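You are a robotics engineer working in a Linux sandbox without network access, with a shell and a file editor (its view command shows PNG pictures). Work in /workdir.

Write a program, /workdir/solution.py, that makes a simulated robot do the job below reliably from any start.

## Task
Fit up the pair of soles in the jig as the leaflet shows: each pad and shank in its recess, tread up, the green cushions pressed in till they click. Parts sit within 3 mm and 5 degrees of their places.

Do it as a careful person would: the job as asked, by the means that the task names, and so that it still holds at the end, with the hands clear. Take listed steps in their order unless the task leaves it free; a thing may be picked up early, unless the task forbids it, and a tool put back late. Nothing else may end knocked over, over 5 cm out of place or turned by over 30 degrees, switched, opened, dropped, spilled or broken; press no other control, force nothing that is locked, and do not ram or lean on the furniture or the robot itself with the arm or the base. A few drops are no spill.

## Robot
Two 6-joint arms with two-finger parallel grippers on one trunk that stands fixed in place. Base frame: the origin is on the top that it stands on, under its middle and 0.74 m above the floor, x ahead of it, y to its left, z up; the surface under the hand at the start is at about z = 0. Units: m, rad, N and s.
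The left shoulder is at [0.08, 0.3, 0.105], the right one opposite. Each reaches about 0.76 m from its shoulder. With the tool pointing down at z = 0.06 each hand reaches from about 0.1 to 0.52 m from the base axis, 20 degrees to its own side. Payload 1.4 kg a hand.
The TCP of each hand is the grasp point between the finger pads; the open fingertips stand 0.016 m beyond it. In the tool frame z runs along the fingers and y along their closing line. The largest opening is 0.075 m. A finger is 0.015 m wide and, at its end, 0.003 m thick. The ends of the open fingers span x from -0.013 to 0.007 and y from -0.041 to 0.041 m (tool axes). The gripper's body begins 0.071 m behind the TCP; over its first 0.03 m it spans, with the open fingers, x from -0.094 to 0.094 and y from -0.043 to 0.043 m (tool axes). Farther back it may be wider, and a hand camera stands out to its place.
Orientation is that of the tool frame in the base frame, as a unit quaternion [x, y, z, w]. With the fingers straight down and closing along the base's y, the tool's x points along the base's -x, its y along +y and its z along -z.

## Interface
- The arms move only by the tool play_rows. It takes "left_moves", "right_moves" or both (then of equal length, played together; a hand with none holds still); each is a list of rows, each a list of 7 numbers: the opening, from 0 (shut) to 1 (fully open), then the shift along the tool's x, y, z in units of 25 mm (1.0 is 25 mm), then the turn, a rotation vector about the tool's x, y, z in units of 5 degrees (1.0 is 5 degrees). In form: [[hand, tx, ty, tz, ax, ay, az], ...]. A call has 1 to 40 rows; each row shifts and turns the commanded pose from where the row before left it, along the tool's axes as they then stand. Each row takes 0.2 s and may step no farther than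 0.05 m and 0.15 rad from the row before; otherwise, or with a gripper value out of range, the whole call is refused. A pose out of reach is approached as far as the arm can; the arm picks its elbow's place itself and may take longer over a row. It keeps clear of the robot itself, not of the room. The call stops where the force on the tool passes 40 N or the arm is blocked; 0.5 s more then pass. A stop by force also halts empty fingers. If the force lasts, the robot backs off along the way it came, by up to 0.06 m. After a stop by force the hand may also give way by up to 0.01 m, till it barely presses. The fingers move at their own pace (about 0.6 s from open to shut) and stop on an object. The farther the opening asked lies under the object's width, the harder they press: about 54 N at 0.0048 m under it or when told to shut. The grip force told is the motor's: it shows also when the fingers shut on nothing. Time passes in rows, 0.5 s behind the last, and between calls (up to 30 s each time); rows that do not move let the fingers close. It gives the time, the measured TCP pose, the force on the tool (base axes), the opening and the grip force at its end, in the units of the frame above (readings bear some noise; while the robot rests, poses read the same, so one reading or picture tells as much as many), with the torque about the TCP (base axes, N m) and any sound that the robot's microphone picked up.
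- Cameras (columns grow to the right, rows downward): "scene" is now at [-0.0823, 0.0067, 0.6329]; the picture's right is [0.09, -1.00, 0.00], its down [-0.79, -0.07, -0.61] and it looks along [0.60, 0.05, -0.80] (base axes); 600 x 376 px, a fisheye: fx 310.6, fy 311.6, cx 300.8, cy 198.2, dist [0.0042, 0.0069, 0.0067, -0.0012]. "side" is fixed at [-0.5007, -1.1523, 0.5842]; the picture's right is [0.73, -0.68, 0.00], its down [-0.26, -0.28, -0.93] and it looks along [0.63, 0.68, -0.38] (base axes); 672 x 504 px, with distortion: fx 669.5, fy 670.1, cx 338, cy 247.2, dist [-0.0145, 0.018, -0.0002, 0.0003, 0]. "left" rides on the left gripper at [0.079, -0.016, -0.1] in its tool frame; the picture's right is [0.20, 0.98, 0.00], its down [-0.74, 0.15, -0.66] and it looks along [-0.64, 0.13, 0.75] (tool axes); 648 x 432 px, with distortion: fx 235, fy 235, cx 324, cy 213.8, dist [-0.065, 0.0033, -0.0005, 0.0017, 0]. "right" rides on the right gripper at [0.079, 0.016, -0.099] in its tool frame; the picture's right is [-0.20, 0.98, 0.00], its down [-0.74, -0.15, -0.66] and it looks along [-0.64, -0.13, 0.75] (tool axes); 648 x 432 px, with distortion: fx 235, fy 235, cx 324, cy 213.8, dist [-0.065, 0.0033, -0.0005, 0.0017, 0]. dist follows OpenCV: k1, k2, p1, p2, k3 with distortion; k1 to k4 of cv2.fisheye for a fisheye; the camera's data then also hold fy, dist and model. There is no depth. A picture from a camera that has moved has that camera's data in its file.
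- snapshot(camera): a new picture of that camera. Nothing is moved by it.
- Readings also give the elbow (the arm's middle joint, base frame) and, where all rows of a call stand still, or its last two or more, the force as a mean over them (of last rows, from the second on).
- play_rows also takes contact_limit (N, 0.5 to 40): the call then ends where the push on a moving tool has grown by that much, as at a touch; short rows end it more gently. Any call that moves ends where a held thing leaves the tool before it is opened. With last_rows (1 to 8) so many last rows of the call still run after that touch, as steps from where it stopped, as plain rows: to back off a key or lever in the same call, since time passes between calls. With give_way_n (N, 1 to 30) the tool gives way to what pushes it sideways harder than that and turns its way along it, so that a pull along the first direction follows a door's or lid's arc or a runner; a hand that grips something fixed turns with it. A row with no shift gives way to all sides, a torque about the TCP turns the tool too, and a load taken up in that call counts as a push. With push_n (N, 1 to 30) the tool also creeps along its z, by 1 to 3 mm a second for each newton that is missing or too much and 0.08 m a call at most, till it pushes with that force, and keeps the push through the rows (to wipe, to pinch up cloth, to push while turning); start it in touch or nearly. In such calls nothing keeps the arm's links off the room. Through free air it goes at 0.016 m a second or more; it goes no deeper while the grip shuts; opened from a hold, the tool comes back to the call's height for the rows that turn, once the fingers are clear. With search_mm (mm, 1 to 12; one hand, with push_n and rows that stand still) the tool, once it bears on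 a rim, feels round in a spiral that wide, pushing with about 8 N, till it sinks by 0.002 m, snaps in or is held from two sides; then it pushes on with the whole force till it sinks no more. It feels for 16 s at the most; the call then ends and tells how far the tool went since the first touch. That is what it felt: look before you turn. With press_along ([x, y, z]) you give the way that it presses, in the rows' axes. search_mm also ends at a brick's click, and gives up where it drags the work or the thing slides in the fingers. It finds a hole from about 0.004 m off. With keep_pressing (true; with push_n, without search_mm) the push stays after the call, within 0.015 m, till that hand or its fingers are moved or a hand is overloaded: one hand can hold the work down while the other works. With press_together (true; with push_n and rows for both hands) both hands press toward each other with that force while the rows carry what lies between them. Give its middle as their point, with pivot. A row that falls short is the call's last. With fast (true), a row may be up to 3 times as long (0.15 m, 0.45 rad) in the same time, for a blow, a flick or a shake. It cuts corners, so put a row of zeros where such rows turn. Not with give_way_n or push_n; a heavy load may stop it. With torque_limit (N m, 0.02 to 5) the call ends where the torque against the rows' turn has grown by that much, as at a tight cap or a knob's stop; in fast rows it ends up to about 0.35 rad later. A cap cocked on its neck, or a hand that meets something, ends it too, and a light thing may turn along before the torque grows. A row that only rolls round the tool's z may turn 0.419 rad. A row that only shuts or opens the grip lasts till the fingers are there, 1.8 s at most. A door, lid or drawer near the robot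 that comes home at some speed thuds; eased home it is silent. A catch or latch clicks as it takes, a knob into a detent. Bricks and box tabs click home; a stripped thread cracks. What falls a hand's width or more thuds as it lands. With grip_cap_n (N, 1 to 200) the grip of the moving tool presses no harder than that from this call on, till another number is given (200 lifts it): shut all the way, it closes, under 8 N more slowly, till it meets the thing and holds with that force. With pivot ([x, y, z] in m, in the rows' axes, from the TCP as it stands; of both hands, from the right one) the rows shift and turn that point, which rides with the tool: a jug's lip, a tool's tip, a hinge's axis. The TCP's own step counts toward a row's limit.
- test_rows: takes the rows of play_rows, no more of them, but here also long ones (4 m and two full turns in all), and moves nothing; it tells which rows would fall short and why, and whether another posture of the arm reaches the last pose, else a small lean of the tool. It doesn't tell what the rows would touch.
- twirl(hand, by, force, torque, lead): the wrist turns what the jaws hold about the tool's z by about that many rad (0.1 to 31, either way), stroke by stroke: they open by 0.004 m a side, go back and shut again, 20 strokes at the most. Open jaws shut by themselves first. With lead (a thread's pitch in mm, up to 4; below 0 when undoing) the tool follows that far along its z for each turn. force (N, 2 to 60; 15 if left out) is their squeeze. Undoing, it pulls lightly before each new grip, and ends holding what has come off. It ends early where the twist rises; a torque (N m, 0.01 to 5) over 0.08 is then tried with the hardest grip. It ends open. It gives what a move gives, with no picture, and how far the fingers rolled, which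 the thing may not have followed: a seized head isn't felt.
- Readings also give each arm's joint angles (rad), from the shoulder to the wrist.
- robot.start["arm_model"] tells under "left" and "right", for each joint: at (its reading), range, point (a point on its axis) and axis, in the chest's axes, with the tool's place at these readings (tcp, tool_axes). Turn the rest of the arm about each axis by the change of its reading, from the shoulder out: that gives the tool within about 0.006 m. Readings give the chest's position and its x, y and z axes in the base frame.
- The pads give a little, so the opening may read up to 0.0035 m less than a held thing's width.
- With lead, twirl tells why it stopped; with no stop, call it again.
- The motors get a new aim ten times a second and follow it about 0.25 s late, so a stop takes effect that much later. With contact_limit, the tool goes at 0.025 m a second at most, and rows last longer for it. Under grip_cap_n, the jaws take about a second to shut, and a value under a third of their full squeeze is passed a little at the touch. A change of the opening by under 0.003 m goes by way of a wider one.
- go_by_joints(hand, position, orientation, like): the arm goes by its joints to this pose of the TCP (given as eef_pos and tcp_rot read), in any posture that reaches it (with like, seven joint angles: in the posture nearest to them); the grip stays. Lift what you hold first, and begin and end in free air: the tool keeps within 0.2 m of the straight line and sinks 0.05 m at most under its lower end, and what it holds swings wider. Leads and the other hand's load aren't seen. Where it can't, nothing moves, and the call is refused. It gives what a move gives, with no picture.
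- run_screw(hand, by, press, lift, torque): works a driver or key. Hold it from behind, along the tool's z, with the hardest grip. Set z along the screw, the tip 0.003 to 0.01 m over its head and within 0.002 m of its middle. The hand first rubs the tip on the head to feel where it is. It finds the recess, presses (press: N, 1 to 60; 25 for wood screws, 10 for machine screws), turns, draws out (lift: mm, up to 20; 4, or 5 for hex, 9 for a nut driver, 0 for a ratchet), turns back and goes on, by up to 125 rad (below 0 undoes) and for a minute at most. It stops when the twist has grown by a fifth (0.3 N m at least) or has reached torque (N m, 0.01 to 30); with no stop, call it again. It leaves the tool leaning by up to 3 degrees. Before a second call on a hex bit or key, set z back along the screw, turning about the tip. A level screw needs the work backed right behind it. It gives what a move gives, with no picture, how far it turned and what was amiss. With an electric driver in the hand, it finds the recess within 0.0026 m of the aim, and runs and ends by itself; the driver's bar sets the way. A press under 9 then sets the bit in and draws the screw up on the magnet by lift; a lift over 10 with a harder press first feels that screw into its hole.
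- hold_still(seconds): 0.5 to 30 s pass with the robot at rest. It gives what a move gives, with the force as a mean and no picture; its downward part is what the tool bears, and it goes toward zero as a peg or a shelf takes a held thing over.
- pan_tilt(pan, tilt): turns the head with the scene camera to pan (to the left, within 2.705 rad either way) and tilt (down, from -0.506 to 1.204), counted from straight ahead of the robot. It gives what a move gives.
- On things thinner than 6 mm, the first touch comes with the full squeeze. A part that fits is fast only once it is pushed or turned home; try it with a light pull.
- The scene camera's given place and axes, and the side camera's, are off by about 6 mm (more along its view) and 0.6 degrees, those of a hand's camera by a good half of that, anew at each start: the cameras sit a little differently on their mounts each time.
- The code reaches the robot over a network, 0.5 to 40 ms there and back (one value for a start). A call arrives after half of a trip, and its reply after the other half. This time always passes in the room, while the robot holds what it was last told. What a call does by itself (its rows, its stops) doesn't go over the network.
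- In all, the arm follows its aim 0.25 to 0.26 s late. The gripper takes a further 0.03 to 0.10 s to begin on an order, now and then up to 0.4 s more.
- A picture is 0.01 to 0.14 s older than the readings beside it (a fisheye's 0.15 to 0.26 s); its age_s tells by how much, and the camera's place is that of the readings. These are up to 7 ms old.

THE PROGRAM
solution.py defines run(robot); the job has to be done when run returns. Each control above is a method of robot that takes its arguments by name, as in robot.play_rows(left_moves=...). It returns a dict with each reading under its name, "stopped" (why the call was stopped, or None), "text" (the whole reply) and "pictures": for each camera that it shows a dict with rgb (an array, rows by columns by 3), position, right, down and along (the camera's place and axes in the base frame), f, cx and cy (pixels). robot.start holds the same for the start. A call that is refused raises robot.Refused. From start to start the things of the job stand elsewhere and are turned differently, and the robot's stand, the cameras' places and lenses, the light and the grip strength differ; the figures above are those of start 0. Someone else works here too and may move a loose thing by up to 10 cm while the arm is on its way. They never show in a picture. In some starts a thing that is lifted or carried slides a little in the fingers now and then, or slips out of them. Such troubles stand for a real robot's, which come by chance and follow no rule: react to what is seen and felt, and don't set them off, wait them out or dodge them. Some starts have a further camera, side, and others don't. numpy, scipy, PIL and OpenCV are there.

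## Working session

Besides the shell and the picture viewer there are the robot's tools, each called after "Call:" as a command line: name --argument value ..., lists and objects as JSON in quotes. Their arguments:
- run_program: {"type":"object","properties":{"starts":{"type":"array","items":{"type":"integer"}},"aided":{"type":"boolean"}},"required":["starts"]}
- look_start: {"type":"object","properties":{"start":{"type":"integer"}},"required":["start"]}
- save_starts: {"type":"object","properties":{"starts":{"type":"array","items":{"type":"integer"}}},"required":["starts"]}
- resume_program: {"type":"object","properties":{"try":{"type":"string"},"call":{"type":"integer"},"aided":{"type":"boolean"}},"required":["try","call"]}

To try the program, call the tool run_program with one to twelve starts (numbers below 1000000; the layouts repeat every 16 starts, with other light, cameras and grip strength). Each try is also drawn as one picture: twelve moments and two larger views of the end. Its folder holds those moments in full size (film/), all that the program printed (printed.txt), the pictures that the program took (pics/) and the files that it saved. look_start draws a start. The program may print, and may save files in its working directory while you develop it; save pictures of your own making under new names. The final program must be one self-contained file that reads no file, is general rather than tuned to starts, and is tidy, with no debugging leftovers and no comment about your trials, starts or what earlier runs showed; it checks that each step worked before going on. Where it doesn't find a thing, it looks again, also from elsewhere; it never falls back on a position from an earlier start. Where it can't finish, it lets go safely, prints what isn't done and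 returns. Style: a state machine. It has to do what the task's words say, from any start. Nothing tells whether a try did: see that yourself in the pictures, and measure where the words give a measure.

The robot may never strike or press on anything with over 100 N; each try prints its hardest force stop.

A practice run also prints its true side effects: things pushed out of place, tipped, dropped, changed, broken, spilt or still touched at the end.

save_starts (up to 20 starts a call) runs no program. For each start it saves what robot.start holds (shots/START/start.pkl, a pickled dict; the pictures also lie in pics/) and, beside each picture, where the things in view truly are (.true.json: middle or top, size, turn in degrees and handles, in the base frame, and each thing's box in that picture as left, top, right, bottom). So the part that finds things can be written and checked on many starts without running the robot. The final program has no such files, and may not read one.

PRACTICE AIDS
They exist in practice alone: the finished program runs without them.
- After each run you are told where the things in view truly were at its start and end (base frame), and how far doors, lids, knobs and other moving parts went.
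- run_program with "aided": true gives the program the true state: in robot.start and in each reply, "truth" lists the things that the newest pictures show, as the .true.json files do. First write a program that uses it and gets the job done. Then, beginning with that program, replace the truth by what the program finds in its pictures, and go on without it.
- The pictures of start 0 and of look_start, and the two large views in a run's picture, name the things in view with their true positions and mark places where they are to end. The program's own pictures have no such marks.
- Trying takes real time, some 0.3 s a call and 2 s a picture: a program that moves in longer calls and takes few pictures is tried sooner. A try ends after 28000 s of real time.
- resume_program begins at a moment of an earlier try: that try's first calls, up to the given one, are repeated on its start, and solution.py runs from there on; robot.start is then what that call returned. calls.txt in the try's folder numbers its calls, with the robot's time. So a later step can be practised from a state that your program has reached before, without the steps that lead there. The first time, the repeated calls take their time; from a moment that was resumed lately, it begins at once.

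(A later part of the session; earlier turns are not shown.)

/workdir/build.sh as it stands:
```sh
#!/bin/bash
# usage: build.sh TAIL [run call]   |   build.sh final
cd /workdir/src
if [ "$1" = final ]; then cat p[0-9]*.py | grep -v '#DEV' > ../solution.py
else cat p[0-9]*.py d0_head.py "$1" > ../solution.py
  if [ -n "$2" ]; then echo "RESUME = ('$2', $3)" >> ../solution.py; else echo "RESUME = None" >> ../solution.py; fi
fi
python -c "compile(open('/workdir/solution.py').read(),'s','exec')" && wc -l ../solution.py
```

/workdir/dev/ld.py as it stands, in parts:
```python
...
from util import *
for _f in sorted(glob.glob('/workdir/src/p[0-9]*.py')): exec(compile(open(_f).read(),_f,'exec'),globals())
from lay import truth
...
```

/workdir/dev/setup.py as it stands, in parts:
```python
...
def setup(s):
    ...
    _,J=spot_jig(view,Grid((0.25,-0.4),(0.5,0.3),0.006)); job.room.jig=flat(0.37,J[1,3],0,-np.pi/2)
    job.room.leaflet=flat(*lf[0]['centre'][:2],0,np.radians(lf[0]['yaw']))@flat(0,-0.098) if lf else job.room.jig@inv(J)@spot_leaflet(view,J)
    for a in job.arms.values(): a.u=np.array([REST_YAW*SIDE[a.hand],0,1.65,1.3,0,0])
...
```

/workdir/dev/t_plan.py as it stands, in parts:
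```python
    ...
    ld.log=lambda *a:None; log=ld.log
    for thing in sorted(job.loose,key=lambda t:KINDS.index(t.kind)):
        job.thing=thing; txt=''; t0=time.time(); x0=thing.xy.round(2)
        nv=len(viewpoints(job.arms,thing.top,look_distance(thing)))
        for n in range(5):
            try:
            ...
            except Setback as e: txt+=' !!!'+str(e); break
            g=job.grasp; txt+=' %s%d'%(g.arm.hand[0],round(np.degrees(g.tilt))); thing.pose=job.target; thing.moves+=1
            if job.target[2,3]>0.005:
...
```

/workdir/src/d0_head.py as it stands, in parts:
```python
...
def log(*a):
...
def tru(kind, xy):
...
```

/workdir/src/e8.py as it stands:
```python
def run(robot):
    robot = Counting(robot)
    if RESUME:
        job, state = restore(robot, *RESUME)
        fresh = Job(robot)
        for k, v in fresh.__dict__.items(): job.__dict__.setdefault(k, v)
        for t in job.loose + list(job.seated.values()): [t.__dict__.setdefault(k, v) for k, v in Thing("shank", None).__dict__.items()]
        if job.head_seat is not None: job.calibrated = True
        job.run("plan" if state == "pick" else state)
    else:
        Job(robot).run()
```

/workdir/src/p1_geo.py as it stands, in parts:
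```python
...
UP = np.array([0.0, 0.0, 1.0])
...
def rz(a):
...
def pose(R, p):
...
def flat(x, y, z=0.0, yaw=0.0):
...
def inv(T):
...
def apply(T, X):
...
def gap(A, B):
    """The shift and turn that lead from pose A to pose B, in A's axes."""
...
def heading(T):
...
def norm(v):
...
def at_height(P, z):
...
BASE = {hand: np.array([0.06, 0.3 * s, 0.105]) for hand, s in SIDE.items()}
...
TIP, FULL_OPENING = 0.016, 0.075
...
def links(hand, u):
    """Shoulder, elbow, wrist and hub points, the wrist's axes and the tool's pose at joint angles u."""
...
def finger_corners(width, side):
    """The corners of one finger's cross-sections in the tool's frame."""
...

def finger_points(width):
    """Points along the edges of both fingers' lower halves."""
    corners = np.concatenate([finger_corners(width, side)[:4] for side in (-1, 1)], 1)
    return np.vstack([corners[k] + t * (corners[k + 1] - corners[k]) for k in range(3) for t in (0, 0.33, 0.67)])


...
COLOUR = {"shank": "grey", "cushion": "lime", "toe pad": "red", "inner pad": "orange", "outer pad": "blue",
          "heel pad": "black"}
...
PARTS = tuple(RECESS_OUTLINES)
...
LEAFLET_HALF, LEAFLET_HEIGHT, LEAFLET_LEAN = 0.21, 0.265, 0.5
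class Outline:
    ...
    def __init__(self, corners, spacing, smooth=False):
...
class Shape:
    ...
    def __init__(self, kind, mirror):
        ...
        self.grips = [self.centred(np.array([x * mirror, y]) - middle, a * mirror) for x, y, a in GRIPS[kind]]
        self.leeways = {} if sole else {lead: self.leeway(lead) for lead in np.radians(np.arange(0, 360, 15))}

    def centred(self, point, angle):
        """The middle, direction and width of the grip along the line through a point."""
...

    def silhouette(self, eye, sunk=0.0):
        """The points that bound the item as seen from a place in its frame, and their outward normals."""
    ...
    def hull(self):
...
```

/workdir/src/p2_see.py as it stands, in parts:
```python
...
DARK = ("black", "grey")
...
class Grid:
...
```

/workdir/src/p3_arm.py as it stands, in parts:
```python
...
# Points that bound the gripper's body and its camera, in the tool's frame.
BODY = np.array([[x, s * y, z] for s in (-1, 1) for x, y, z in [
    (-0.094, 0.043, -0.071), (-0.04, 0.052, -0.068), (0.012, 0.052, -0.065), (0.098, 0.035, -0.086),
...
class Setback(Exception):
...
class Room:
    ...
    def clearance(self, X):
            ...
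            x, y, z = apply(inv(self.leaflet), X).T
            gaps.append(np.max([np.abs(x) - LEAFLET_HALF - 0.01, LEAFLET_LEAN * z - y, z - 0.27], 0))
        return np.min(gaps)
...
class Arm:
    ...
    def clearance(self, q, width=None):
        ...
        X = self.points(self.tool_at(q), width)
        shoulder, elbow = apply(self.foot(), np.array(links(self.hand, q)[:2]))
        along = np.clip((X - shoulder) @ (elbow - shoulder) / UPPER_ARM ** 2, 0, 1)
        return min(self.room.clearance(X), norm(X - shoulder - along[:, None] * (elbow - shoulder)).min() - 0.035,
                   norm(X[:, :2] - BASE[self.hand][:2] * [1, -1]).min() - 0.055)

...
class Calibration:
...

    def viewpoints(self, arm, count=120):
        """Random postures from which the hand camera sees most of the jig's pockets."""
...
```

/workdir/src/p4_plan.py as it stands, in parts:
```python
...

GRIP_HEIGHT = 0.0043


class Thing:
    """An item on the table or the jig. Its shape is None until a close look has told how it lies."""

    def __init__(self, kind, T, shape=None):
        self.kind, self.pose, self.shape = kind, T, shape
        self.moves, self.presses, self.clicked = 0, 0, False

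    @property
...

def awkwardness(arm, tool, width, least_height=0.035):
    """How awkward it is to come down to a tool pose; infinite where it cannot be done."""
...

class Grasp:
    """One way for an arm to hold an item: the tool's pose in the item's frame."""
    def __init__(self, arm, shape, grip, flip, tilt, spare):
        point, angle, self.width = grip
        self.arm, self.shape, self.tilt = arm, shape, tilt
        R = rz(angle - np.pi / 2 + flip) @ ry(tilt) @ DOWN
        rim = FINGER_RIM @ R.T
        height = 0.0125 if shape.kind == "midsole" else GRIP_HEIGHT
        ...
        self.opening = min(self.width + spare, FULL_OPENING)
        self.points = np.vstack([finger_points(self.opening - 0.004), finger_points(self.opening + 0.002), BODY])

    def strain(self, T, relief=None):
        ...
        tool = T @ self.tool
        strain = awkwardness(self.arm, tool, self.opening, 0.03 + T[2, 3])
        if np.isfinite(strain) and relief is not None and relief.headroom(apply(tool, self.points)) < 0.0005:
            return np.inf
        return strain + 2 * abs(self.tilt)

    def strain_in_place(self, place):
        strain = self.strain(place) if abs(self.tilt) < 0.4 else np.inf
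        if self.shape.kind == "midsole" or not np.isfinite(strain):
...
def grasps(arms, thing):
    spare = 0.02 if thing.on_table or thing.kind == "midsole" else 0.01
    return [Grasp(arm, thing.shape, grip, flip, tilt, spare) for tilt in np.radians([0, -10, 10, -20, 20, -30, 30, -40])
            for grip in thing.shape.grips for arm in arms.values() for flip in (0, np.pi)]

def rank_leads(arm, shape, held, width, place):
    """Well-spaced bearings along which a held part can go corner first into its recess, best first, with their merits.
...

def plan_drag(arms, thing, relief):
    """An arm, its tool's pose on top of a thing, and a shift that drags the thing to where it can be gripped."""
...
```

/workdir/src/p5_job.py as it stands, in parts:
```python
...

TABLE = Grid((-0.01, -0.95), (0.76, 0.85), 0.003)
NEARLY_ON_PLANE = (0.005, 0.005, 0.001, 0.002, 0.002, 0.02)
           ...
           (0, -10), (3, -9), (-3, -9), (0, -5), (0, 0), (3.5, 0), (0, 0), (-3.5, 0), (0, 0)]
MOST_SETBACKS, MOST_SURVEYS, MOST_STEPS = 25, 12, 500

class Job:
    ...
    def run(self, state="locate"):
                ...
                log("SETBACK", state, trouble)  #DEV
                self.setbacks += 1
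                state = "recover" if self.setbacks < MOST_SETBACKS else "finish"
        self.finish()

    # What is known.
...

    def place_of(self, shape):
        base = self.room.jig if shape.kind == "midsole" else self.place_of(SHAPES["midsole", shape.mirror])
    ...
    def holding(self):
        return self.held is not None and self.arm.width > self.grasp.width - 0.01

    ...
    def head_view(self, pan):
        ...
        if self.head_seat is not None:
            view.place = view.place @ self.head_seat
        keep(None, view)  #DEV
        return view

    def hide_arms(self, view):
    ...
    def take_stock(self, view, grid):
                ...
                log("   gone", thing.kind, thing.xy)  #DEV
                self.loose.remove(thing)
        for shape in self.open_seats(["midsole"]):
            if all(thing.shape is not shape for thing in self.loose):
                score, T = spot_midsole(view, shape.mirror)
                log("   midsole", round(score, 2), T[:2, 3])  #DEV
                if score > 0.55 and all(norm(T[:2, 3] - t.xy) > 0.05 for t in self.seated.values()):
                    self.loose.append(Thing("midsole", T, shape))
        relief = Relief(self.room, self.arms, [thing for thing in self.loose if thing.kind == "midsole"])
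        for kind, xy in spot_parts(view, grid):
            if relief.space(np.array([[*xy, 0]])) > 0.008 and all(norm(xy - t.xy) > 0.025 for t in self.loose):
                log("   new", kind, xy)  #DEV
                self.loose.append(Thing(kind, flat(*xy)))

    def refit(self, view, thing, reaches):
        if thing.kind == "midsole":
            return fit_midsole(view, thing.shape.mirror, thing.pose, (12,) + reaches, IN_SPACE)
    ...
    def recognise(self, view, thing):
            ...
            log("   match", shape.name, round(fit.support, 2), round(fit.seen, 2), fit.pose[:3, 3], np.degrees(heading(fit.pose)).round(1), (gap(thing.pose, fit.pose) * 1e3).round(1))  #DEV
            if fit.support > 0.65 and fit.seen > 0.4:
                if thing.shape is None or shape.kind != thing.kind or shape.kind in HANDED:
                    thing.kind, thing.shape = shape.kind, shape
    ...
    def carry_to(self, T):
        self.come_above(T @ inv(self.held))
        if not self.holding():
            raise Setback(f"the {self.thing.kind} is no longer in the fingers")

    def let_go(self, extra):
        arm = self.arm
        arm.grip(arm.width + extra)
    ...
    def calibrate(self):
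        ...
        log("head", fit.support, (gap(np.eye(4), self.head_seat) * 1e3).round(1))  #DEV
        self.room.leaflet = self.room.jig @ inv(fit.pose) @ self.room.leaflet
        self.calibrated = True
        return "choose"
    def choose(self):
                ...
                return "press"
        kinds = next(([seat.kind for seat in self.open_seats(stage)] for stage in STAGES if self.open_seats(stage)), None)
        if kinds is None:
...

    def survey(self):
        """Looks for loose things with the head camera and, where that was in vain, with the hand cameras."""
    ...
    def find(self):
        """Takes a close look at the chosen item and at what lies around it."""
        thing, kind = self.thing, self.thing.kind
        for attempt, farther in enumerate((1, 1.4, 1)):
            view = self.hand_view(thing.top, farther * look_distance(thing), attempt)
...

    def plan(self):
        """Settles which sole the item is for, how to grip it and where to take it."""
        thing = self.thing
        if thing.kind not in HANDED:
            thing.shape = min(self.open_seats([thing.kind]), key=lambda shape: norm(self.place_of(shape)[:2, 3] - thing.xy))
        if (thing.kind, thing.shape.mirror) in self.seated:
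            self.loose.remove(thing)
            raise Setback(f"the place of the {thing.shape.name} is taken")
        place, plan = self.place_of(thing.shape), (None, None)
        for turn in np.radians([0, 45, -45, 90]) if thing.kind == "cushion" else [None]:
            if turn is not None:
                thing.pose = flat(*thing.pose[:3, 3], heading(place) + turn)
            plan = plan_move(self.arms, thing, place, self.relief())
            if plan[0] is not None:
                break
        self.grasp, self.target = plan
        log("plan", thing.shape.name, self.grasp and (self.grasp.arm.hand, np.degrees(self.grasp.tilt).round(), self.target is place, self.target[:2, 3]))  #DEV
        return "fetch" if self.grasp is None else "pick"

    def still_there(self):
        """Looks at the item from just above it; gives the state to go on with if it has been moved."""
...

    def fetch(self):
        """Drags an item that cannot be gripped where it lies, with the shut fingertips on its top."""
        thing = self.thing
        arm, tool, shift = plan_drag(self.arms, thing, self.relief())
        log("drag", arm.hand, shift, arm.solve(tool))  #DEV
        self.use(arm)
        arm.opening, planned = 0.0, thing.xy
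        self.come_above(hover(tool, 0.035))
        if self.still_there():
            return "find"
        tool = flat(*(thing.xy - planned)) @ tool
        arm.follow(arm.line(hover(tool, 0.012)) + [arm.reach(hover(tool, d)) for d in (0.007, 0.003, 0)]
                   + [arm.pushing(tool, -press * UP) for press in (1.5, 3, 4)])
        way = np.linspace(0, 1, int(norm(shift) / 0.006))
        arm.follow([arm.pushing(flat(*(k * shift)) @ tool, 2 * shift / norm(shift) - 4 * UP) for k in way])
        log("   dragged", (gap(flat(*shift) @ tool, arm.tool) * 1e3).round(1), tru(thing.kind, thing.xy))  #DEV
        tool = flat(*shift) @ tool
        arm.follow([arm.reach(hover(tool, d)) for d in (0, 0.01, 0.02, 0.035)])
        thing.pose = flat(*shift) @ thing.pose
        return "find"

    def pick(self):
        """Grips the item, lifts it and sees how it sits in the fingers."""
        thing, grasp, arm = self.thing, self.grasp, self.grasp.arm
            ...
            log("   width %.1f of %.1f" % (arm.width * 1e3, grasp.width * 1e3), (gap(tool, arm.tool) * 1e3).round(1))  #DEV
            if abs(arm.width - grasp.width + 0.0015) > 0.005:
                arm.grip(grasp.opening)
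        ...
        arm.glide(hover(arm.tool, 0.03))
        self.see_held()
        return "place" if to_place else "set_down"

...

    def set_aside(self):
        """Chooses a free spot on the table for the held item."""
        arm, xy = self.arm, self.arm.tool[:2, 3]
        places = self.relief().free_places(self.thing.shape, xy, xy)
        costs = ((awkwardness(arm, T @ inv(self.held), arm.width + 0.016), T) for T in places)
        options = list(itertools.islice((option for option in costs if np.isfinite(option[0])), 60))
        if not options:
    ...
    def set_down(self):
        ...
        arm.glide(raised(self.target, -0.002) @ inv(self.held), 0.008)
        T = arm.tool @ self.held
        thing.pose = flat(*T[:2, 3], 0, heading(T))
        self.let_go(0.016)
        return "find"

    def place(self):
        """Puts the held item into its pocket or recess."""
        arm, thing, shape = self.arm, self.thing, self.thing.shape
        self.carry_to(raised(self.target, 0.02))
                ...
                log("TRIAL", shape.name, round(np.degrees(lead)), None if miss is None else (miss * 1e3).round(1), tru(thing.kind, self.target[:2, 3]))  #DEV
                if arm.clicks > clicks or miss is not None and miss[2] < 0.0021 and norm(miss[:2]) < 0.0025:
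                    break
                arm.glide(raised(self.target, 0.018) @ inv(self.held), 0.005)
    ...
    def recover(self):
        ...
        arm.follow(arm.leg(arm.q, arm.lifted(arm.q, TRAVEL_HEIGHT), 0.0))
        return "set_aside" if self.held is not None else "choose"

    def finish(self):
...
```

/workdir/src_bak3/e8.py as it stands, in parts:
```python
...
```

```bash
cd /workdir; python - <<'E'
def sub(p,a,b):
    s=open(p).read(); assert s.count(a)==1,(p,a,s.count(a)); open(p,'w').write(s.replace(a,b))
def between(p,a,b,new):
    s=open(p).read(); i=s.index(a); j=s.index(b,i); open(p,'w').write(s[:i]+new+s[j:])
g='src/p1_geo.py'
sub(g,'''        self.leeways = {} if sole''','''        self.rough_grips = [] if sole else [grip for grip in map(self.opposed, np.radians(np.arange(0, 180, 15))) if grip]
        self.leeways = {} if sole''')
sub(g,'''    def silhouette(''','''    def opposed(self, angle):
        """A grip along a direction, between two sides that face each other well enough for carrying; else None."""
        rim, (line, across), options = self.outline, rz(angle)[:2, :2].T, []
        for offset in np.linspace(-0.012, 0.012, 13):
            point = rim.points.mean(0) + offset * across
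            normals = rim.normals[np.abs((rim.points - point) @ across) < 0.007]
            skews = [np.mean(np.arcsin(normals[side * normals @ line > 0] @ across)) for side in (-1, 1)]
            options.append((np.abs(skews).max() + 8 * abs(offset), self.centred(point, angle)))
        skew, grip = min(options, key=lambda option: option[0])
        return grip if skew < 0.4 and grip[2] < FULL_OPENING - 0.012 else None

    def silhouette(''')
sub(g,'''def finger_points(width):
    """Points along the edges of both fingers' lower halves."""
    corners = np.concatenate([finger_corners(width, side)[:4] for side in (-1, 1)], 1)
    return np.vstack([corners[k] + t * (corners[k + 1] - corners[k]) for k in range(3) for t in (0, 0.33, 0.67)])
''','''def finger_points(width, density=3):
    """Points along the edges of both fingers' lower halves."""
    corners = np.concatenate([finger_corners(width, side)[:4] for side in (-1, 1)], 1)
    return np.vstack([corners[k] + n / density * (corners[k + 1] - corners[k]) for k in range(3) for n in range(density)])
''')
a='src/p3_arm.py'
between(a,'BODY = np.array','WALL_X','''BODY = np.array([[x, s * y, z] for x, y, z in [
    (-0.094, 0.043, -0.071), (-0.04, 0.052, -0.068), (0.012, 0.052, -0.065), (0.055, 0.043, -0.075),
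    (0.098, 0.035, -0.086), (0.113, 0.035, -0.103), (0.08, 0.035, -0.135), (-0.094, 0.04, -0.13),
    (-0.085, 0.035, -0.2)] for s in (-1, 0, 1)])
''')
sub(a,"gaps.append(np.max([np.abs(x) - LEAFLET_HALF - 0.01, LEAFLET_LEAN * z - y, z - 0.27], 0))",
 "gaps.append(np.max([np.abs(x) - LEAFLET_HALF - 0.005, 0.85 * (LEAFLET_LEAN * z - y), z - LEAFLET_HEIGHT], 0))")
sub(a,'''        shoulder, elbow = apply(self.foot(), np.array(links(self.hand, q)[:2]))
''','''        shoulder, elbow, *wrist = apply(self.foot(), np.array(links(self.hand, q)[:4]))
''')
sub(a,'''        return min(self.room.clearance(X), norm(X - shoulder - along[:, None] * (elbow - shoulder)).min() - 0.035,
''','''        return min(self.room.clearance(X), self.room.clearance(np.array(wrist)) - 0.035,
                   norm(X - shoulder - along[:, None] * (elbow - shoulder)).min() - 0.035,
''')
p='src/p4_plan.py'
sub(p,"GRIP_HEIGHT = 0.0043\n","GRIP_HEIGHT, PUSH_HEIGHT, LONGEST_PUSH = 0.0043, 0.0035, 0.07\nGRASP_TILTS = np.radians([0, -10, 10, -20, 20, -30, 30, -36, -42])\n")
sub(p,"        self.moves, self.presses, self.clicked = 0, 0, False\n","        self.moves = self.presses = self.setbacks = self.misses = 0\n        self.missing = self.clicked = False\n")
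between(p,"def awkwardness","class Grasp",'''def awkwardness(arm, tool, width, relief=None):
    """How awkward it is to come down to a tool pose; infinite where it cannot be done."""
    q = arm.solve(tool)
    if q is None or arm.slack(q) < 0.04:
        return np.inf
    body = apply(tool, BODY)
    height = body[:, 2].min()
    if height < 0.016 or relief is not None and relief.headroom(body) < 0.006 or arm.solve(hover(tool, 0.035)) is None:
        return np.inf
    clearance = arm.clearance(q, width)
    if clearance < 0.015:
        return np.inf
    return (0.02 / arm.slack(q) + 0.1 * abs(q[5]) + max(0.0, 1.0 - q[2]) + max(0.0, 0.04 - clearance) / 0.02
            + max(0.0, 0.035 - height) / 0.03)


''')
sub(p,"        self.arm, self.shape, self.tilt = arm, shape, tilt\n","        self.arm, self.shape, self.tilt = arm, shape, tilt\n        self.rough = all(grip is not other for other in shape.grips)\n")
sub(p,"finger_points(self.opening + 0.002), BODY])","finger_points(self.opening + 0.002)])")
sub(p,"strain = awkwardness(self.arm, tool, self.opening, 0.03 + T[2, 3])","strain = awkwardness(self.arm, tool, self.opening, relief)")
sub(p,"return strain + 2 * abs(self.tilt)\n","return strain + 2 * abs(self.tilt) + self.rough\n")
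sub(p,"if abs(self.tilt) < 0.4 else np.inf","if abs(self.tilt) < 0.4 and not self.rough else np.inf")
between(p,"    return [Grasp(arm, thing.shape","def rank_leads",'''    return [Grasp(arm, thing.shape, grip, flip, tilt, spare) for tilt in GRASP_TILTS
            for grip in thing.shape.grips + thing.shape.rough_grips for arm in arms.values() for flip in (0, np.pi)]


''')
between(p,"def plan_drag","def viewpoints",'''def fingertips_behind(thing, R, ahead, margin):
    """The pose of a tool with shut fingers that is ready to push a thing in a direction."""
    X = finger_points(0.0, 12) @ R.T
    lift = thing.pose[2, 3] + PUSH_HEIGHT - X[:, 2].min()
    axes = np.column_stack([ahead, np.cross(UP, ahead)])[:2]
    low, rim = X[X[:, 2] + lift < thing.top[2], :2] @ axes, thing.footprint() @ axes
    across = rim[:, 1].mean() - low[:, 1].mean()
    offsets = rim[:, None] - low - [0, across]
    along = offsets[np.abs(offsets[..., 1]) < 0.003, 0].min() - margin
    return pose(R, [*axes @ [along, across], lift])


def plan_push(arms, thing, relief):
    """An arm, its tool's pose behind a thing, and a shift that brings the thing toward where it can be gripped."""
    rim, tips = at_height(thing.footprint(), thing.pose[2, 3]), finger_points(0.0)
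    every = [g for g in grasps(arms, thing) if g.tilt > -0.6]

    def cost(arm, tool):
        free = relief.headroom(apply(tool, tips)) > 0.001
        return awkwardness(arm, tool, 0.0, relief) + np.arccos(-tool[2, 2]) if free else np.inf

    stances = [(arm, fingertips_on(arm, thing.top, tilt, roll, swivel)) for arm in arms.values()
               for tilt in (0.19, -0.2, -0.45, 0.4, 0.55, 0.7, 0.8, 0.88, 0.95) for roll in (0, 0.8, -0.8, 1.57, -1.57)
               for swivel in (0, 0.3, -0.3)]
    stances = [(arm, tool[:3, :3]) for arm, tool in stances if arm.solve(tool) is not None]
    options = []
    for bearing in np.radians(np.arange(0, 360, 15)):
        ahead = rz(bearing)[:, 0]
        for distance in np.arange(0.02, 0.25, 0.02):
            if relief.space(rim + distance * ahead) <= 0:
                break
            if any(np.isfinite(g.strain(flat(*(distance * ahead)) @ thing.pose, relief)) for g in every):
                for (arm, R), margin in itertools.product(stances, (0.006, 0.001)):
                    tool, shift = fingertips_behind(thing, R, ahead, margin), (min(distance + 0.01, LONGEST_PUSH) + margin) * ahead
                    options.append((cost(arm, tool) + 15 * distance - 100 * margin, arm, tool, shift))
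                break
    options = sorted((option for option in options if np.isfinite(option[0])), key=lambda option: option[0])
    options = [option[1:] for option in options[:40]
               if all(np.isfinite(cost(option[1], flat(*(k * option[3])) @ option[2])) for k in (0.25, 0.5, 0.75, 1))]
    if not options:
        raise Setback(f"neither arm can get at the {thing.shape.name}")
    return options[thing.setbacks % len(options)]


''')
E
cd dev; python - <<'E'
from ld import *
for k in PARTS: print(k,[(round(np.degrees(a)),round(w*1e3),(p*1e3).round()) for p,a,w in SHAPES[k,1].rough_grips])
E
sed -i 's/plan_drag/plan_push/' t_plan.py; sed -i "s/txt+=' %s%d'%(g.arm.hand\[0\],round(np.degrees(g.tilt)))/txt+=' %s%d%s'%(g.arm.hand[0],round(np.degrees(g.tilt)),'R'*g.rough)/; s/range(5)/range(8)/" t_plan.py; sed -i 's/flat(0,-0.098)/flat(0,-0.0965)/' setup.py; (python t_plan.py 0 1 2 3 4 5 6 7 > /tmp/a.txt 2>&1 & python t_plan.py 8 9 10 11 12 13 14 15 > /tmp/b.txt 2>&1; wait); cat /tmp/a.txt /tmp/b.txt | grep -v leaflet
```

```text
shank [(0, 27, array([0., 9.])), (15, 28, array([0., 9.])), (75, 49, array([ 2., -0.])), (90, 48, array([ 0., -0.])), (165, 28, array([-0.,  9.]))]
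cushion [(0, 30, array([0., 0.])), (15, 30, array([-0., -0.])), (30, 30, array([-0., -0.])), (45, 30, array([0., 0.])), (60, 30, array([0., 0.])), (75, 30, array([-0., -0.])), (90, 30, array([ 0., -0.])), (105, 30, array([-0.,  0.])), (120, 30, array([ 0., -0.])), (135, 30, array([ 0., -0.])), (150, 30, array([-0.,  0.])), (165, 30, array([-0.,  0.]))]
toe pad [(60, 34, array([2., 1.])), (75, 34, array([-6.,  4.])), (90, 37, array([-1.,  3.]))]
inner pad [(0, 35, array([0., 8.])), (15, 37, array([0., 7.])), (30, 41, array([1., 3.])), (60, 47, array([1., 0.])), (75, 45, array([ 3., -1.])), (90, 47, array([ 1., -0.])), (120, 59, array([1., 0.])), (165, 38, array([-0.,  5.]))]
outer pad [(0, 34, array([0., 0.])), (15, 36, array([-0.,  0.])), (60, 47, array([-1., -0.])), (75, 45, array([-1., -0.])), (90, 48, array([-1., -0.])), (105, 54, array([-1., -0.])), (120, 56, array([-1.,  0.])), (165, 36, array([-0.,  0.]))]
heel pad [(0, 63, array([0., 9.])), (15, 62, array([2., 4.])), (75, 38, array([-1.,  1.])), (90, 36, array([-0., -0.])), (105, 38, array([1., 1.])), (165, 62, array([-2.,  4.]))]
0 jig [ 0.37  -0.154] -90.0
    mid v18 r0 0s | mid v24 l-20 0s | sha v20 l-10 r0 m2.6/4 1s | sha v18 r0 m2.4/6 0s | cus v17 l-10 m2.5/4 2s | cus v19 r0 m1.9/7 1s | toe v17 r-10 r20 m4.4/3 2s | toe v18 r-30R r0 m1.4/2 2s | inn v11 r-30 r0 m4.7/3 2s | inn v30 r0 m4.6/3 1s | out v21 l20 r0 m4.0/4 2s | out v20 r0 m3.9/3 0s | hee v18 r0 m4.0/4 0s | hee v22 l-10 m4.2/3 0s
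1 jig [0.37  0.032] -90.0
    mid v21 r0 0s | mid v20 l0 0s | sha v18 l0 m2.5/4 0s | sha v20 r0 r0 m2.4/4 2s | cus v15 l-10 m2.5/7 2s | cus v22 r0 m2.0/5 2s | toe v23 r-20 m1.8/1 0s | toe v22 l0 l-10 m1.6/1 2s | inn v19 r0 r-10 m4.9/3 2s | inn[0.15 0.26] v15 DRAG(l 0.06 t0.45) l10 l-10 m4.8/3 20s | out v17 l-20 m3.3/3 0s | out v21 r0 l0 m4.0/3 4s | hee v21 r0 m3.9/4 1s | hee v23 l0 m3.8/5 1s
2 jig [ 0.37  -0.076] -90.0
    mid v19 r0 r0 3s | mid v24 l0 0s | sha v17 r-30 r0 m2.6/4 2s | sha v20 r0 r0 m2.4/5 1s | cus v27 l0 m2.0/4 3s | cus v18 r0 m2.0/7 1s | toe v21 r0 r-10 m1.6/1 1s | toe v21 l0 r20 m1.2/2 2s | inn v14 r-20 m5.1/5 0s | inn v24 l-20 m5.0/3 0s | out v15 l-30 r0 m4.0/3 5s | out v20 r0 m3.9/2 1s | hee v11 r-36R r0 m3.9/5 3s | hee v21 l-30R r0 m3.8/4 3s
3 jig [0.37  0.128] -90.0
    mid v21 l0 0s | mid v15 l0 0s | sha v18 l0 l0 m2.6/6 2s | sha v28 r-10 m2.6/2 0s | cus v19 l0 m2.0/7 1s | cus v23 r-20 m2.4/5 2s | toe v20 r-10 l10 m1.3/2 1s | toe v18 l0 l0 m1.4/2 1s | inn v25 r0 l0 m4.7/3 2s | inn v18 l0 m4.6/3 1s | out v7 l-42R l0 m4.0/3 2s | out v27 l-20 m4.1/4 1s | hee v22 r0 l0 m4.0/5 2s | hee v20 l0 m3.8/5 0s
4 jig [ 0.37  -0.286] -90.0
    mid v8 r0 0s | mid v23 r0 0s | sha v15 l-30R r0 m2.6/6 1s | sha v15 r-30R r0 m2.4/6 1s | cus v21 r0 m2.0/7 2s | cus v19 r0 m1.9/7 1s | toe v15 r-30 r0 m1.4/1 1s | toe v27 r-20 m1.4/2 0s | inn[ 0.65 -0.66] v5 DRAG(r 0.08 t0.88) r-42 r0 m4.7/4 12s | inn v26 l0 r0 m4.6/4 3s | out v24 l0 r0 m4.0/4 3s | out v18 r0 m4.0/4 1s | hee v15 r-20 m4.4/2 1s | hee v28 l-10 r0 m3.8/5 2s
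5 jig [ 0.37 -0.07] -90.0
    mid v19 r0 0s | mid v24 l0 0s | sha v25 l0 r0 m2.6/4 2s | sha v18 r0 r0 m2.4/5 2s | cus v20 l0 m2.0/4 2s | cus v23 r0 m2.0/7 1s | toe v19 r0 r-10 m1.6/1 1s | toe v21 l0 r20 m1.2/2 1s | inn v15 r-10 r0 m4.7/3 2s | inn v27 l-20 m5.0/3 1s | out v26 l0 r0 m4.0/3 4s | out v21 r-10 m3.4/3 1s | hee v18 r0 r0 m3.9/5 2s | hee v18 l0 m3.8/4 0s
6 jig [ 0.37  -0.268] -90.0
    mid v9 r10 0s | mid v24 r0 r0 4s | sha v24 l-10 r0 m2.6/6 1s | sha v19 r0 m2.4/6 0s | cus v18 l-30 r0 m2.0/7 4s | cus v14 r-20 r0 m1.9/7 4s | toe v18 r0 m1.7/1 0s | toe v30 r0 m1.7/1 0s | inn v20 r0 m4.7/4 0s | inn v29 r0 m3.8/4 1s | out v27 l0 r0 m4.0/4 2s | out v18 r0 m3.9/4 1s | hee[ 0.63 -0.67] v6 DRAG(r 0.08 t0.88) r-36R r0 m4.0/5 9s | hee v33 r-10 m4.2/4 1s
7 jig [ 0.37  -0.274] -90.0
    mid v16 r0 0s | mid v23 r0 0s | sha v22 l-20 r0 m2.6/6 2s | sha v20 r0 m2.4/6 0s | cus v26 l0 r0 m2.0/7 3s | cus v19 r0 m1.9/7 1s | toe v15 r-30 r0 m1.7/1 2s | toe v19 l30 r0 m1.7/1 2s | inn v15 r-20 r0 m4.7/4 2s | inn v28 l0 r0 m4.6/4 3s | out v26 r0 m4.2/4 1s | out v17 r-10 m3.9/4 1s | hee v18 r0 m4.0/5 0s | hee v20 r0 m3.8/5 1s
8 jig [0.37  0.032] -90.0
    mid v20 r0 l0 2s | mid v19 l0 0s | sha v21 l0 l0 m2.5/4 2s | sha v15 r-30 r0 m2.4/4 2s | cus v15 l-20 m2.4/7 2s | cus v14 r-20 m2.5/7 2s | toe v24 r-20 m1.8/1 0s | toe[0.13 0.22] v16 DRAG(r 0.04 t0.40) DRAG(l 0.04 t0.20) DRAG(r 0.04 t0.40) DRAG(l 0.04 t0.20) DRAG(r 0.04 t0.40) DRAG(l 0.04 t0.20) DRAG(r 0.04 t0.40) DRAG(l 0.04 t0.20) 92s | inn v23 r-10 m4.9/3 0s | inn v19 l-10 m4.8/3 0s | out v21 l-20 m3.3/3 0s | out v17 r0 l0 m4.0/3 3s | hee v22 r0 m3.9/4 0s | hee v14 l-20 m4.4/4 0s
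9 jig [ 0.37 -0.28] -90.0
    mid v16 r0 0s | mid v24 r0 0s | sha v29 r0 m2.6/6 0s | sha v16 r-10 r0 m2.4/6 1s | cus v29 l0 r0 m2.0/7 3s | cus v18 r0 m2.0/7 1s | toe[ 0.55 -0.74] v6 DRAG(r 0.08 t0.80) r-42 r0 m1.7/1 7s | toe v24 l10 r0 m1.7/1 1s | inn v19 r0 m4.1/4 0s | inn v17 l-30 r0 m4.6/4 3s | out v26 l0 r0 m4.0/4 3s | out v20 r0 m4.0/4 1s | hee v15 r-20R r0 m4.0/5 2s | hee v17 r-10 m4.2/3 1s
10 jig [ 0.37  -0.058] -90.0
    mid v21 r0 r0 3s | mid v24 l0 0s | sha v25 l0 m2.5/3 0s | sha v19 r0 r0 m2.4/5 2s | cus v18 l0 m1.9/5 2s | cus v15 r0R r0 m1.9/7 5s | toe v20 r-10 m1.6/1 0s | toe v15 l-42 l-20 m0.6/1 1s | inn v17 r-10 m3.9/3 0s | inn v25 l-20 m5.0/3 1s | out v22 r0 m3.6/3 1s | out v16 r10 m3.8/3 0s | hee v20 r0 m3.9/5 0s | hee v16 l-10 l0 m3.8/4 2s
11 jig [0.37  0.032] -90.0
    mid v22 r0 0s | mid v19 l0 0s | sha v22 l0 m2.5/4 0s | sha v15 l-20R r0 m2.4/4 2s | cus v20 l0 m2.0/6 2s | cus v11 r-36R r0 m2.0/5 6s | toe v21 r-20 m1.8/1 0s | toe v18 l-10 l-10 m1.6/1 2s | inn v24 r-10 m3.9/3 1s | inn v23 l0R l-10 m4.8/3 2s | out v12 l30 r-10 m4.3/3 7s | out v21 r0 l0 m4.0/3 4s | hee v21 r0 m3.9/4 0s | hee v19 l0 l0 m3.8/5 2s
12 jig [ 0.37  -0.268] -90.0
    mid v16 r0 0s | mid v24 r0 0s | sha v29 l0 r0 m2.6/6 2s | sha[ 0.64 -0.71] v5 !!!neither arm can get at the left shank 4s | cus v26 l0 r0 m2.0/7 4s | cus v12 r-30 r0 m1.9/7 3s | toe v17 r0 m1.4/1 0s | toe v28 r0 m1.7/1 0s | inn v18 r0 m4.7/4 1s | inn v30 r0 m3.8/4 1s | out v21 l-20 r0 m4.0/4 2s | out v19 r0 m3.9/4 1s | hee v10 r-42R r0 m4.0/5 2s | hee v32 l0 r0 m3.8/5 2s
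13 jig [ 0.37  -0.076] -90.0
    mid v18 r0 0s | mid v24 l0 0s | sha v11 l-42R l-10 m2.7/3 1s | sha v20 r0 m2.4/5 0s | cus v20 l0 m2.0/4 2s | cus v18 r0 m2.0/7 1s | toe v21 r0 r-10 m1.6/1 1s | toe v22 l0 r20 m1.2/2 2s | inn v13 r-30 r0 m4.7/3 2s | inn v18 l0R r0 m4.6/3 2s | out v24 l0 r0 m4.0/3 2s | out v18 r0 m3.9/2 0s | hee v21 r0 r0 m3.9/5 2s | hee v23 l0 m3.8/4 0s
14 jig [ 0.37 -0.16] -90.0
    mid v16 r0 0s | mid v23 r0 0s | sha v26 l0 r0 m2.6/4 1s | sha v19 r0 m2.4/6 0s | cus v30 l-10 m2.5/4 1s | cus v18 r0 m1.9/7 1s | toe v14 r-30 r20 m4.4/3 1s | toe v22 l0 r-10 m1.5/1 1s | inn v15 r-30 r0 m4.7/3 2s | inn v27 r0 m3.8/3 1s | out v13 l-36 r0 m4.0/4 2s | out v18 r0 m3.9/3 0s | hee v15 r10 m4.0/4 0s | hee v23 l-10 m4.2/3 0s
15 jig [ 0.37  -0.058] -90.0
    mid v19 r0 0s | mid v24 l0 0s | sha v20 l0 l0 m2.5/3 1s | sha v15 r-30 r0 m2.4/5 1s | cus v29 l0 m2.0/4 2s | cus v19 r0 m2.0/7 1s | toe v20 r0 r-10 m1.6/1 1s | toe v24 l-20 m0.6/1 0s | inn[ 0.6  -0.35] v12 DRAG(r 0.06 t0.70) r20R r0 m4.7/3 7s | inn v24 l0 l-20 m5.0/3 1s | out v15 l-20 r0 m4.0/3 4s | out v15 r10 m3.8/3 0s | hee v19 r0 r0 m3.9/5 2s | hee v19 l20R l0 m3.8/4 1s
```

```bash
cd /workdir; cat > dev/ed.py <<'E'
def sub(p,a,b):
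    p='/workdir/src/'+p; s=open(p).read(); assert s.count(a)==1,(p,a,s.count(a)); open(p,'w').write(s.replace(a,b))
def between(p,a,b,new):
    p='/workdir/src/'+p; s=open(p).read(); assert s.count(a)==1,(p,a,s.count(a)); i=s.index(a); j=s.index(b,i) if b else len(s); open(p,'w').write(s[:i]+new+s[j:])
G,S,A,P,J='p1_geo.py','p2_see.py','p3_arm.py','p4_plan.py','p5_job.py'
E
cd dev; python - <<'E'
from ed import *
sub(P,"def awkwardness(arm, tool, width, relief=None):","def awkwardness(arm, tool, width, relief=None, least_height=0.016):")
sub(P,'''    if height < 0.016 or relief is not None and relief.headroom(body) < 0.006 or arm.solve(hover(tool, 0.035)) is None:
        return np.inf
    clearance = arm.clearance(q, width)
    if clearance < 0.015:
''','''    if height < least_height or relief is not None and relief.headroom(body) < 0.006:
        return np.inf
    clearance = arm.clearance(q, width)
    if clearance < 0.015 or arm.solve(hover(tool, 0.035)) is None:
''')
between(P,"def plan_push","def viewpoints",'''def plan_push(arms, thing, relief):
    """An arm, its tool's pose behind a thing, and a shift that brings the thing toward where it can be gripped."""
    rim, tips = at_height(thing.footprint(), thing.pose[2, 3]), finger_points(0.0)
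    every = [g for g in grasps(arms, thing) if g.tilt > -0.6 and not g.rough]

    def cost(arm, tool):
        strain = awkwardness(arm, tool, 0.0, relief, 0.011)
        free = np.isfinite(strain) and relief.headroom(apply(tool, tips)) > 0.001
        return strain + np.arccos(-tool[2, 2]) if free else np.inf

    def way_to_go(ahead):
        """How far the thing must go in a direction to lie well within the room where it can be gripped."""
        within = False
        for distance in np.arange(0.02, 0.3, 0.02):
            near = distance < LONGEST_PUSH + 0.02
            if near and relief.space(rim + distance * ahead) <= 0:
                break
            T = flat(*(distance * ahead)) @ thing.pose
            before, within = within, any(np.isfinite(g.strain(T, relief if near else None)) for g in every)
            if before and within:
                return distance
        return None

    stances = [(arm, fingertips_on(arm, thing.top, tilt, roll, swivel)) for arm in arms.values()
               for tilt in (0.19, -0.2, -0.45, 0.45, 0.7, 0.8, 0.87, 0.93) for roll in (0, 0.8, -0.8, 1.57, -1.57, 1.8, -1.8)
               for swivel in (0, 0.2, -0.2)]
    stances = [(arm, tool[:3, :3]) for arm, tool in stances if arm.solve(tool) is not None]
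    ways = [(way_to_go(ahead), ahead) for ahead in (rz(bearing)[:, 0] for bearing in np.radians(np.arange(0, 360, 15)))]
    options = []
    for distance, ahead in sorted((way for way in ways if way[0]), key=lambda way: way[0]):
        for (arm, R), margin in itertools.product(stances, (0.006, 0.001, -0.003)):
            tool, shift = fingertips_behind(thing, R, ahead, margin), (min(distance, LONGEST_PUSH) + margin) * ahead
            first = cost(arm, tool)
            if np.isfinite(first) and all(np.isfinite(cost(arm, flat(*(k * shift)) @ tool)) for k in (1, 0.67, 0.33)):
                options.append((first + 15 * distance - 150 * margin, arm, tool, shift))
        if len(options) > 60:
            break
    if not options:
        raise Setback(f"neither arm can get at the {thing.shape.name}")
    return sorted(options, key=lambda option: option[0])[thing.setbacks % len(options)][1:]


''')
sub(J,"TABLE = Grid((-0.01, -0.95), (0.76, 0.85), 0.003)","TABLE = Grid((0.01, -0.95), (0.76, 0.85), 0.003)")
sub(J,"MOST_SETBACKS, MOST_SURVEYS, MOST_STEPS = 25, 12, 500","MOST_SETBACKS, MOST_SURVEYS, MOST_STEPS = 30, 12, 450")
sub(J,'''                self.setbacks += 1
''','''                self.setbacks += 1
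                if self.thing is not None:
                    self.thing.setbacks += 1
''')
sub(J,'''    def place_of(self, shape):''','''    def wanted(self):
        """The kinds that are still lacking in the first stage that is not yet done."""
        return next(([seat.kind for seat in self.open_seats(stage)] for stage in STAGES if self.open_seats(stage)), [])

    def place_of(self, shape):''')
sub(J,'''        for kind, xy in spot_parts(view, grid):
            if relief.space(np.array([[*xy, 0]])) > 0.008 and all(norm(xy - t.xy) > 0.025 for t in self.loose):
''','''        for kind, xy in spot_parts(view, grid):
            known = [thing for thing in self.loose if norm(xy - thing.xy) < 0.025]
            for thing in known:
                thing.missing = False
            within_reach = min(norm(xy - base[:2]) for base in BASE.values()) < 0.77
            if not known and within_reach and relief.space(np.array([[*xy, 0]])) > 0.008:
''')
sub(J,'''            if all(thing.shape is not shape for thing in self.loose):
''','''            if all(thing.shape is not shape or thing.missing for thing in self.loose):
''')
sub(J,'''                    self.loose.append(Thing("midsole", T, shape))
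''','''                    self.loose = [t for t in self.loose if t.shape is not shape] + [Thing("midsole", T, shape)]
''')
sub(J,'''            if fit.support > 0.65 and fit.seen > 0.4:
''','''            unmoved = shape is thing.shape and np.all(np.abs(gap(thing.pose, fit.pose)) < [0.006] * 3 + [0.1] * 3)
            if fit.support > max(0.35, 0.65 - 0.1 * unmoved - 0.12 * thing.misses) and fit.seen > 0.4:
''')
sub(J,'''        self.room.leaflet = self.room.jig @ inv(fit.pose) @ self.room.leaflet
''','''        view.place = view.place @ self.head_seat
        leaflet = spot_leaflet(view, self.room.jig)
        self.room.leaflet = self.room.jig @ inv(fit.pose) @ self.room.leaflet if leaflet is None else leaflet
''')
between(J,"        kinds = next(([seat.kind","    def survey",'''        kinds, self.thing = self.wanted(), None
        if not kinds:
            return "finish" if self.inspected else "inspect"
        at_hand = [thing for thing in self.loose if not thing.missing]
        things = ([t for t in at_hand if t.kind in kinds]
                  or [t for t in at_hand if t.shape is None and t.kind in COLOUR and COLOUR[t.kind] in DARK
                      and any(COLOUR.get(kind) in DARK for kind in kinds)])
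        if not things:
            return "survey" if self.surveys < MOST_SURVEYS and self.vain_surveys < 6 else "finish"
        self.thing = min(things, key=lambda t: norm(t.xy - self.arm.tool[:2, 3]) + 2 * t.on_table + t.setbacks // 2)
        return "find"

''')
between(J,"        thing, kind = self.thing, self.thing.kind\n","    def plan(self)",'''        thing = self.thing
        for attempt, farther in enumerate((1, 1.4, 1)):
            view = self.hand_view(thing.top, farther * look_distance(thing), attempt + thing.misses)
            found = self.recognise(view, thing)
            if found:
                break
        self.take_stock(view, Grid(thing.xy - 0.13, thing.xy + 0.13, 0.002))
        if not found:
            thing.missing, thing.misses = True, thing.misses + 1
            return "choose"
        for other in self.loose:
            if other.shape is None and not other.misses and norm(other.xy - thing.xy) < 0.1:
                self.recognise(view, other)
        return "plan" if thing.kind in self.wanted() and thing in self.loose else "choose"

''')
sub(J,'''            self.loose.remove(thing)
            raise Setback(f"the place of''','''            thing.shape, thing.missing = None, True
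            raise Setback(f"the place of''')
sub(J,'''the place of the {thing.shape.name} is taken''','''the place of this {thing.kind} is taken''')
between(J,"    def fetch(self)","    def pick(self)",'''    def fetch(self):
        """Pushes an item that cannot be gripped where it lies, with the shut fingertips behind it."""
        thing = self.thing
        arm, tool, shift = plan_push(self.arms, thing, self.relief())
        log("push", arm.hand, shift, arm.solve(tool), tru(thing.kind, thing.xy))  #DEV
        self.use(arm)
        arm.opening, planned = 0.0, thing.xy
        self.come_above(hover(tool, 0.035))
        if self.has_moved():
            return "find"
        tool = flat(*(thing.xy - planned)) @ tool
        if arm.solve(tool) is None:
            return "plan"
        arm.follow(arm.line(hover(tool, 0.015)) + [arm.reach(hover(tool, d)) for d in (0.01, 0.006, 0.003, 0)])
        log("   down", ((arm.tool - tool)[:3, 3] * 1e3).round(1), tru(thing.kind, thing.xy))  #DEV
        tool = flat(*shift) @ tool
        arm.glide(tool, 0.005)
        log("   pushed", ((arm.tool - tool)[:3, 3] * 1e3).round(1), tru(thing.kind, thing.xy))  #DEV
        arm.follow([arm.reach(hover(tool, d)) for d in (0.005, 0.01, 0.02, 0.035)])
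        thing.pose = flat(*shift) @ thing.pose
        return "find"

''')
between(J,"    def still_there","    def fetch(self)",'''    def has_moved(self):
        """Looks at the item from just above it, and tells whether it is no longer where the plan needs it."""
        thing, expected, shape = self.thing, self.thing.pose, self.thing.shape
        if not self.recognise(self.arm.look(), thing) or thing.shape is not shape:
            return True
        if thing.kind == "cushion":
            thing.pose = flat(*thing.pose[:3, 3], heading(expected))
        moved = gap(expected, thing.pose)
        return norm(moved[:3]) > 0.012 or norm(moved[3:]) > 0.12

''')
sub(J,'''        if self.still_there():
            return "find"
        tool, to_place''','''        if self.has_moved():
            return "find"
        tool, to_place''')
sub(J,"if abs(arm.width - grasp.width + 0.0015) > 0.005:","if abs(arm.width - grasp.width + 0.0015) > (0.008 if grasp.rough else 0.005):")
sub(J,"self.arm.width > self.grasp.width - 0.01","self.arm.width > self.grasp.width - 0.012")
between(J,"        self.see_held()\n        return \"place\" if to_place","    def set_aside",'''        if not self.see_held() and to_place and thing.moves < 4:
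            raise Setback(f"the {thing.kind} does not sit in the fingers as it should")
        return "place" if to_place else "set_down"

    def see_held(self):
        """Notes how the item sits in the fingers; tells whether that could be seen."""
        arm, thing, view = self.arm, self.thing, self.arm.look()
        expected, fits = arm.tool @ self.held, []
        for slide, turn in itertools.product((0, 0.007, -0.007, 0.014, -0.014), (0, 0.2, -0.2)):
            thing.pose = flat(*(slide * arm.tool[:2, 0])) @ expected @ flat(0, 0, 0, turn)
            fit = self.refit(view, thing, (7, 5, 3, 2, 2))
            moved = gap(expected, fit.pose)
            fits.append((fit.support - 8 * norm(moved[:3]) - 0.2 * norm(moved[3:]), fit))
            if fit.support > 0.75:
                break
        fit = max(fits, key=lambda pair: pair[0])[1]
        log("   held", round(fit.support, 2), round(fit.seen, 2), len(fits), (gap(expected, fit.pose) * 1e3).round(1), tru(thing.kind, thing.xy), expected[2, 3])  #DEV
        thing.pose = fit.pose if fit.support > 0.45 else expected
        self.held = inv(arm.tool) @ thing.pose
        arm.load = apply(self.held, thing.shape.hull())
        return fit.support > 0.45

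''')
sub(J,'''        places = self.relief().free_places(self.thing.shape, xy, xy)
        costs = ((awkwardness(arm, T @ inv(self.held), arm.width + 0.016), T) for T in places)
''','''        relief = self.relief()
        costs = ((awkwardness(arm, T @ inv(self.held), arm.width + 0.016, relief), T)
                 for T in relief.free_places(self.thing.shape, xy, xy))
''')
sub(J,'''        T = arm.tool @ self.held
        thing.pose = flat(*T[:2, 3], 0, heading(T))
''','''        T = arm.tool @ self.held
        log("   down at", T[:3, 3])  #DEV
        if T[2, 3] > 0.0055:
            self.loose.append(Thing("heel pad", flat(*T[:2, 3])))
            self.loose[-1].missing = True
            raise Setback(f"something lies where the {thing.kind} was to be put down")
        thing.pose = flat(*T[:2, 3], 0, heading(T))
''')
sub(J,'''                if arm.clicks > clicks or miss is not None and miss[2] < 0.0021 and norm(miss[:2]) < 0.0025:
''','''                if not self.holding():
                    raise Setback(f"the {shape.name} is no longer in the fingers")
                sunk = miss is not None and miss[2] < 0.0021 and norm(miss[:2]) < (0.0045 if miss[2] < 0.001 else 0.0025)
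                if sunk or arm.clicks > clicks:
''')
sub(J,'''        return "set_aside" if self.held is not None else "choose"
''','''        if self.held is None and self.thing is not None and self.thing.setbacks > 1:
            arm.rest()
        return "set_aside" if self.held is not None else "choose"
''')
E
cat ../src/p[0-9]*.py | python -c "import sys; compile(sys.stdin.read(),'x','exec')"; sed -i "s/for thing in sorted(job.loose,key=lambda t:KINDS.index(t.kind)):/for thing in sorted(job.loose,key=lambda t:KINDS.index(t.kind)):/" t_plan.py;  (python t_plan.py 1 4 6 > /tmp/a.txt 2>&1 & python t_plan.py 8 9 12 15 > /tmp/b.txt 2>&1; wait); cat /tmp/a.txt /tmp/b.txt | tr '|' '\n' | grep "DRAG\|!!\|jig\|Error"
```

```text
1 jig [0.37  0.032] -90.0
 inn[0.15 0.26] v15 DRAG(l 0.07 t0.45) l-10 m4.8/3 12s 
4 jig [ 0.37  -0.286] -90.0
 inn[ 0.65 -0.66] v5 DRAG(r 0.08 t0.93) r-42 r0 m4.7/4 6s 
6 jig [ 0.37  -0.268] -90.0
 hee[ 0.63 -0.67] v6 DRAG(r 0.08 t0.87) r-36R r0 m4.0/5 5s 
8 jig [0.37  0.032] -90.0
 toe[0.13 0.22] v16 DRAG(l 0.07 t0.45) r-20 l-10 m1.6/1 11s 
9 jig [ 0.37 -0.28] -90.0
 toe[ 0.55 -0.74] v6 DRAG(r 0.08 t0.70) r-42 r0 m1.7/1 5s 
12 jig [ 0.37  -0.268] -90.0
 sha[ 0.64 -0.71] v5 DRAG(r 0.07 t0.93) DRAG(r 0.08 t0.70) r-30R r0 m2.4/6 6s 
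15 jig [ 0.37  -0.058] -90.0
 inn[ 0.6  -0.35] v12 DRAG(r 0.07 t0.87) r-20 m3.9/4 6s 
```

```bash
cd /workdir/dev; python - <<'E'
from ed import *
sub(P,'''    def __init__(self, kind, T, shape=None):
        self.kind, self.pose, self.shape = kind, T, shape
''','''    def __init__(self, kind, T, shape=None, missing=False):
        self.kind, self.pose, self.shape, self.missing = kind, T, shape, missing
''')
sub(P,"self.missing = self.clicked = False","self.clicked = False")
sub(P,'''Its shape is None until a close look has told how it lies."""''','''Its shape is None until a close look has told how it lies.

    It is missing from when a close look failed to make it out until it is spotted again; till then it is only an obstacle.
    """''')
sub(J,'''            self.loose.append(Thing("heel pad", flat(*T[:2, 3])))
            self.loose[-1].missing = True
''','''            self.loose.append(Thing("toe pad", flat(*T[:2, 3]), missing=True))
''')
sub(J,'''            known = [thing for thing in self.loose if norm(xy - thing.xy) < 0.025]
            for thing in known:
                thing.missing = False
''','''            known = [t for t in self.loose if t.kind != "midsole" and norm(xy - t.xy) < (0.045 if t.missing else 0.025)]
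            for thing in known:
                if thing.missing:
                    thing.kind, thing.pose, thing.shape, thing.missing = kind, flat(*xy), None, False
''')
E
cd ..; ./build.sh e8.py
```

```text
2046 ../solution.py
```

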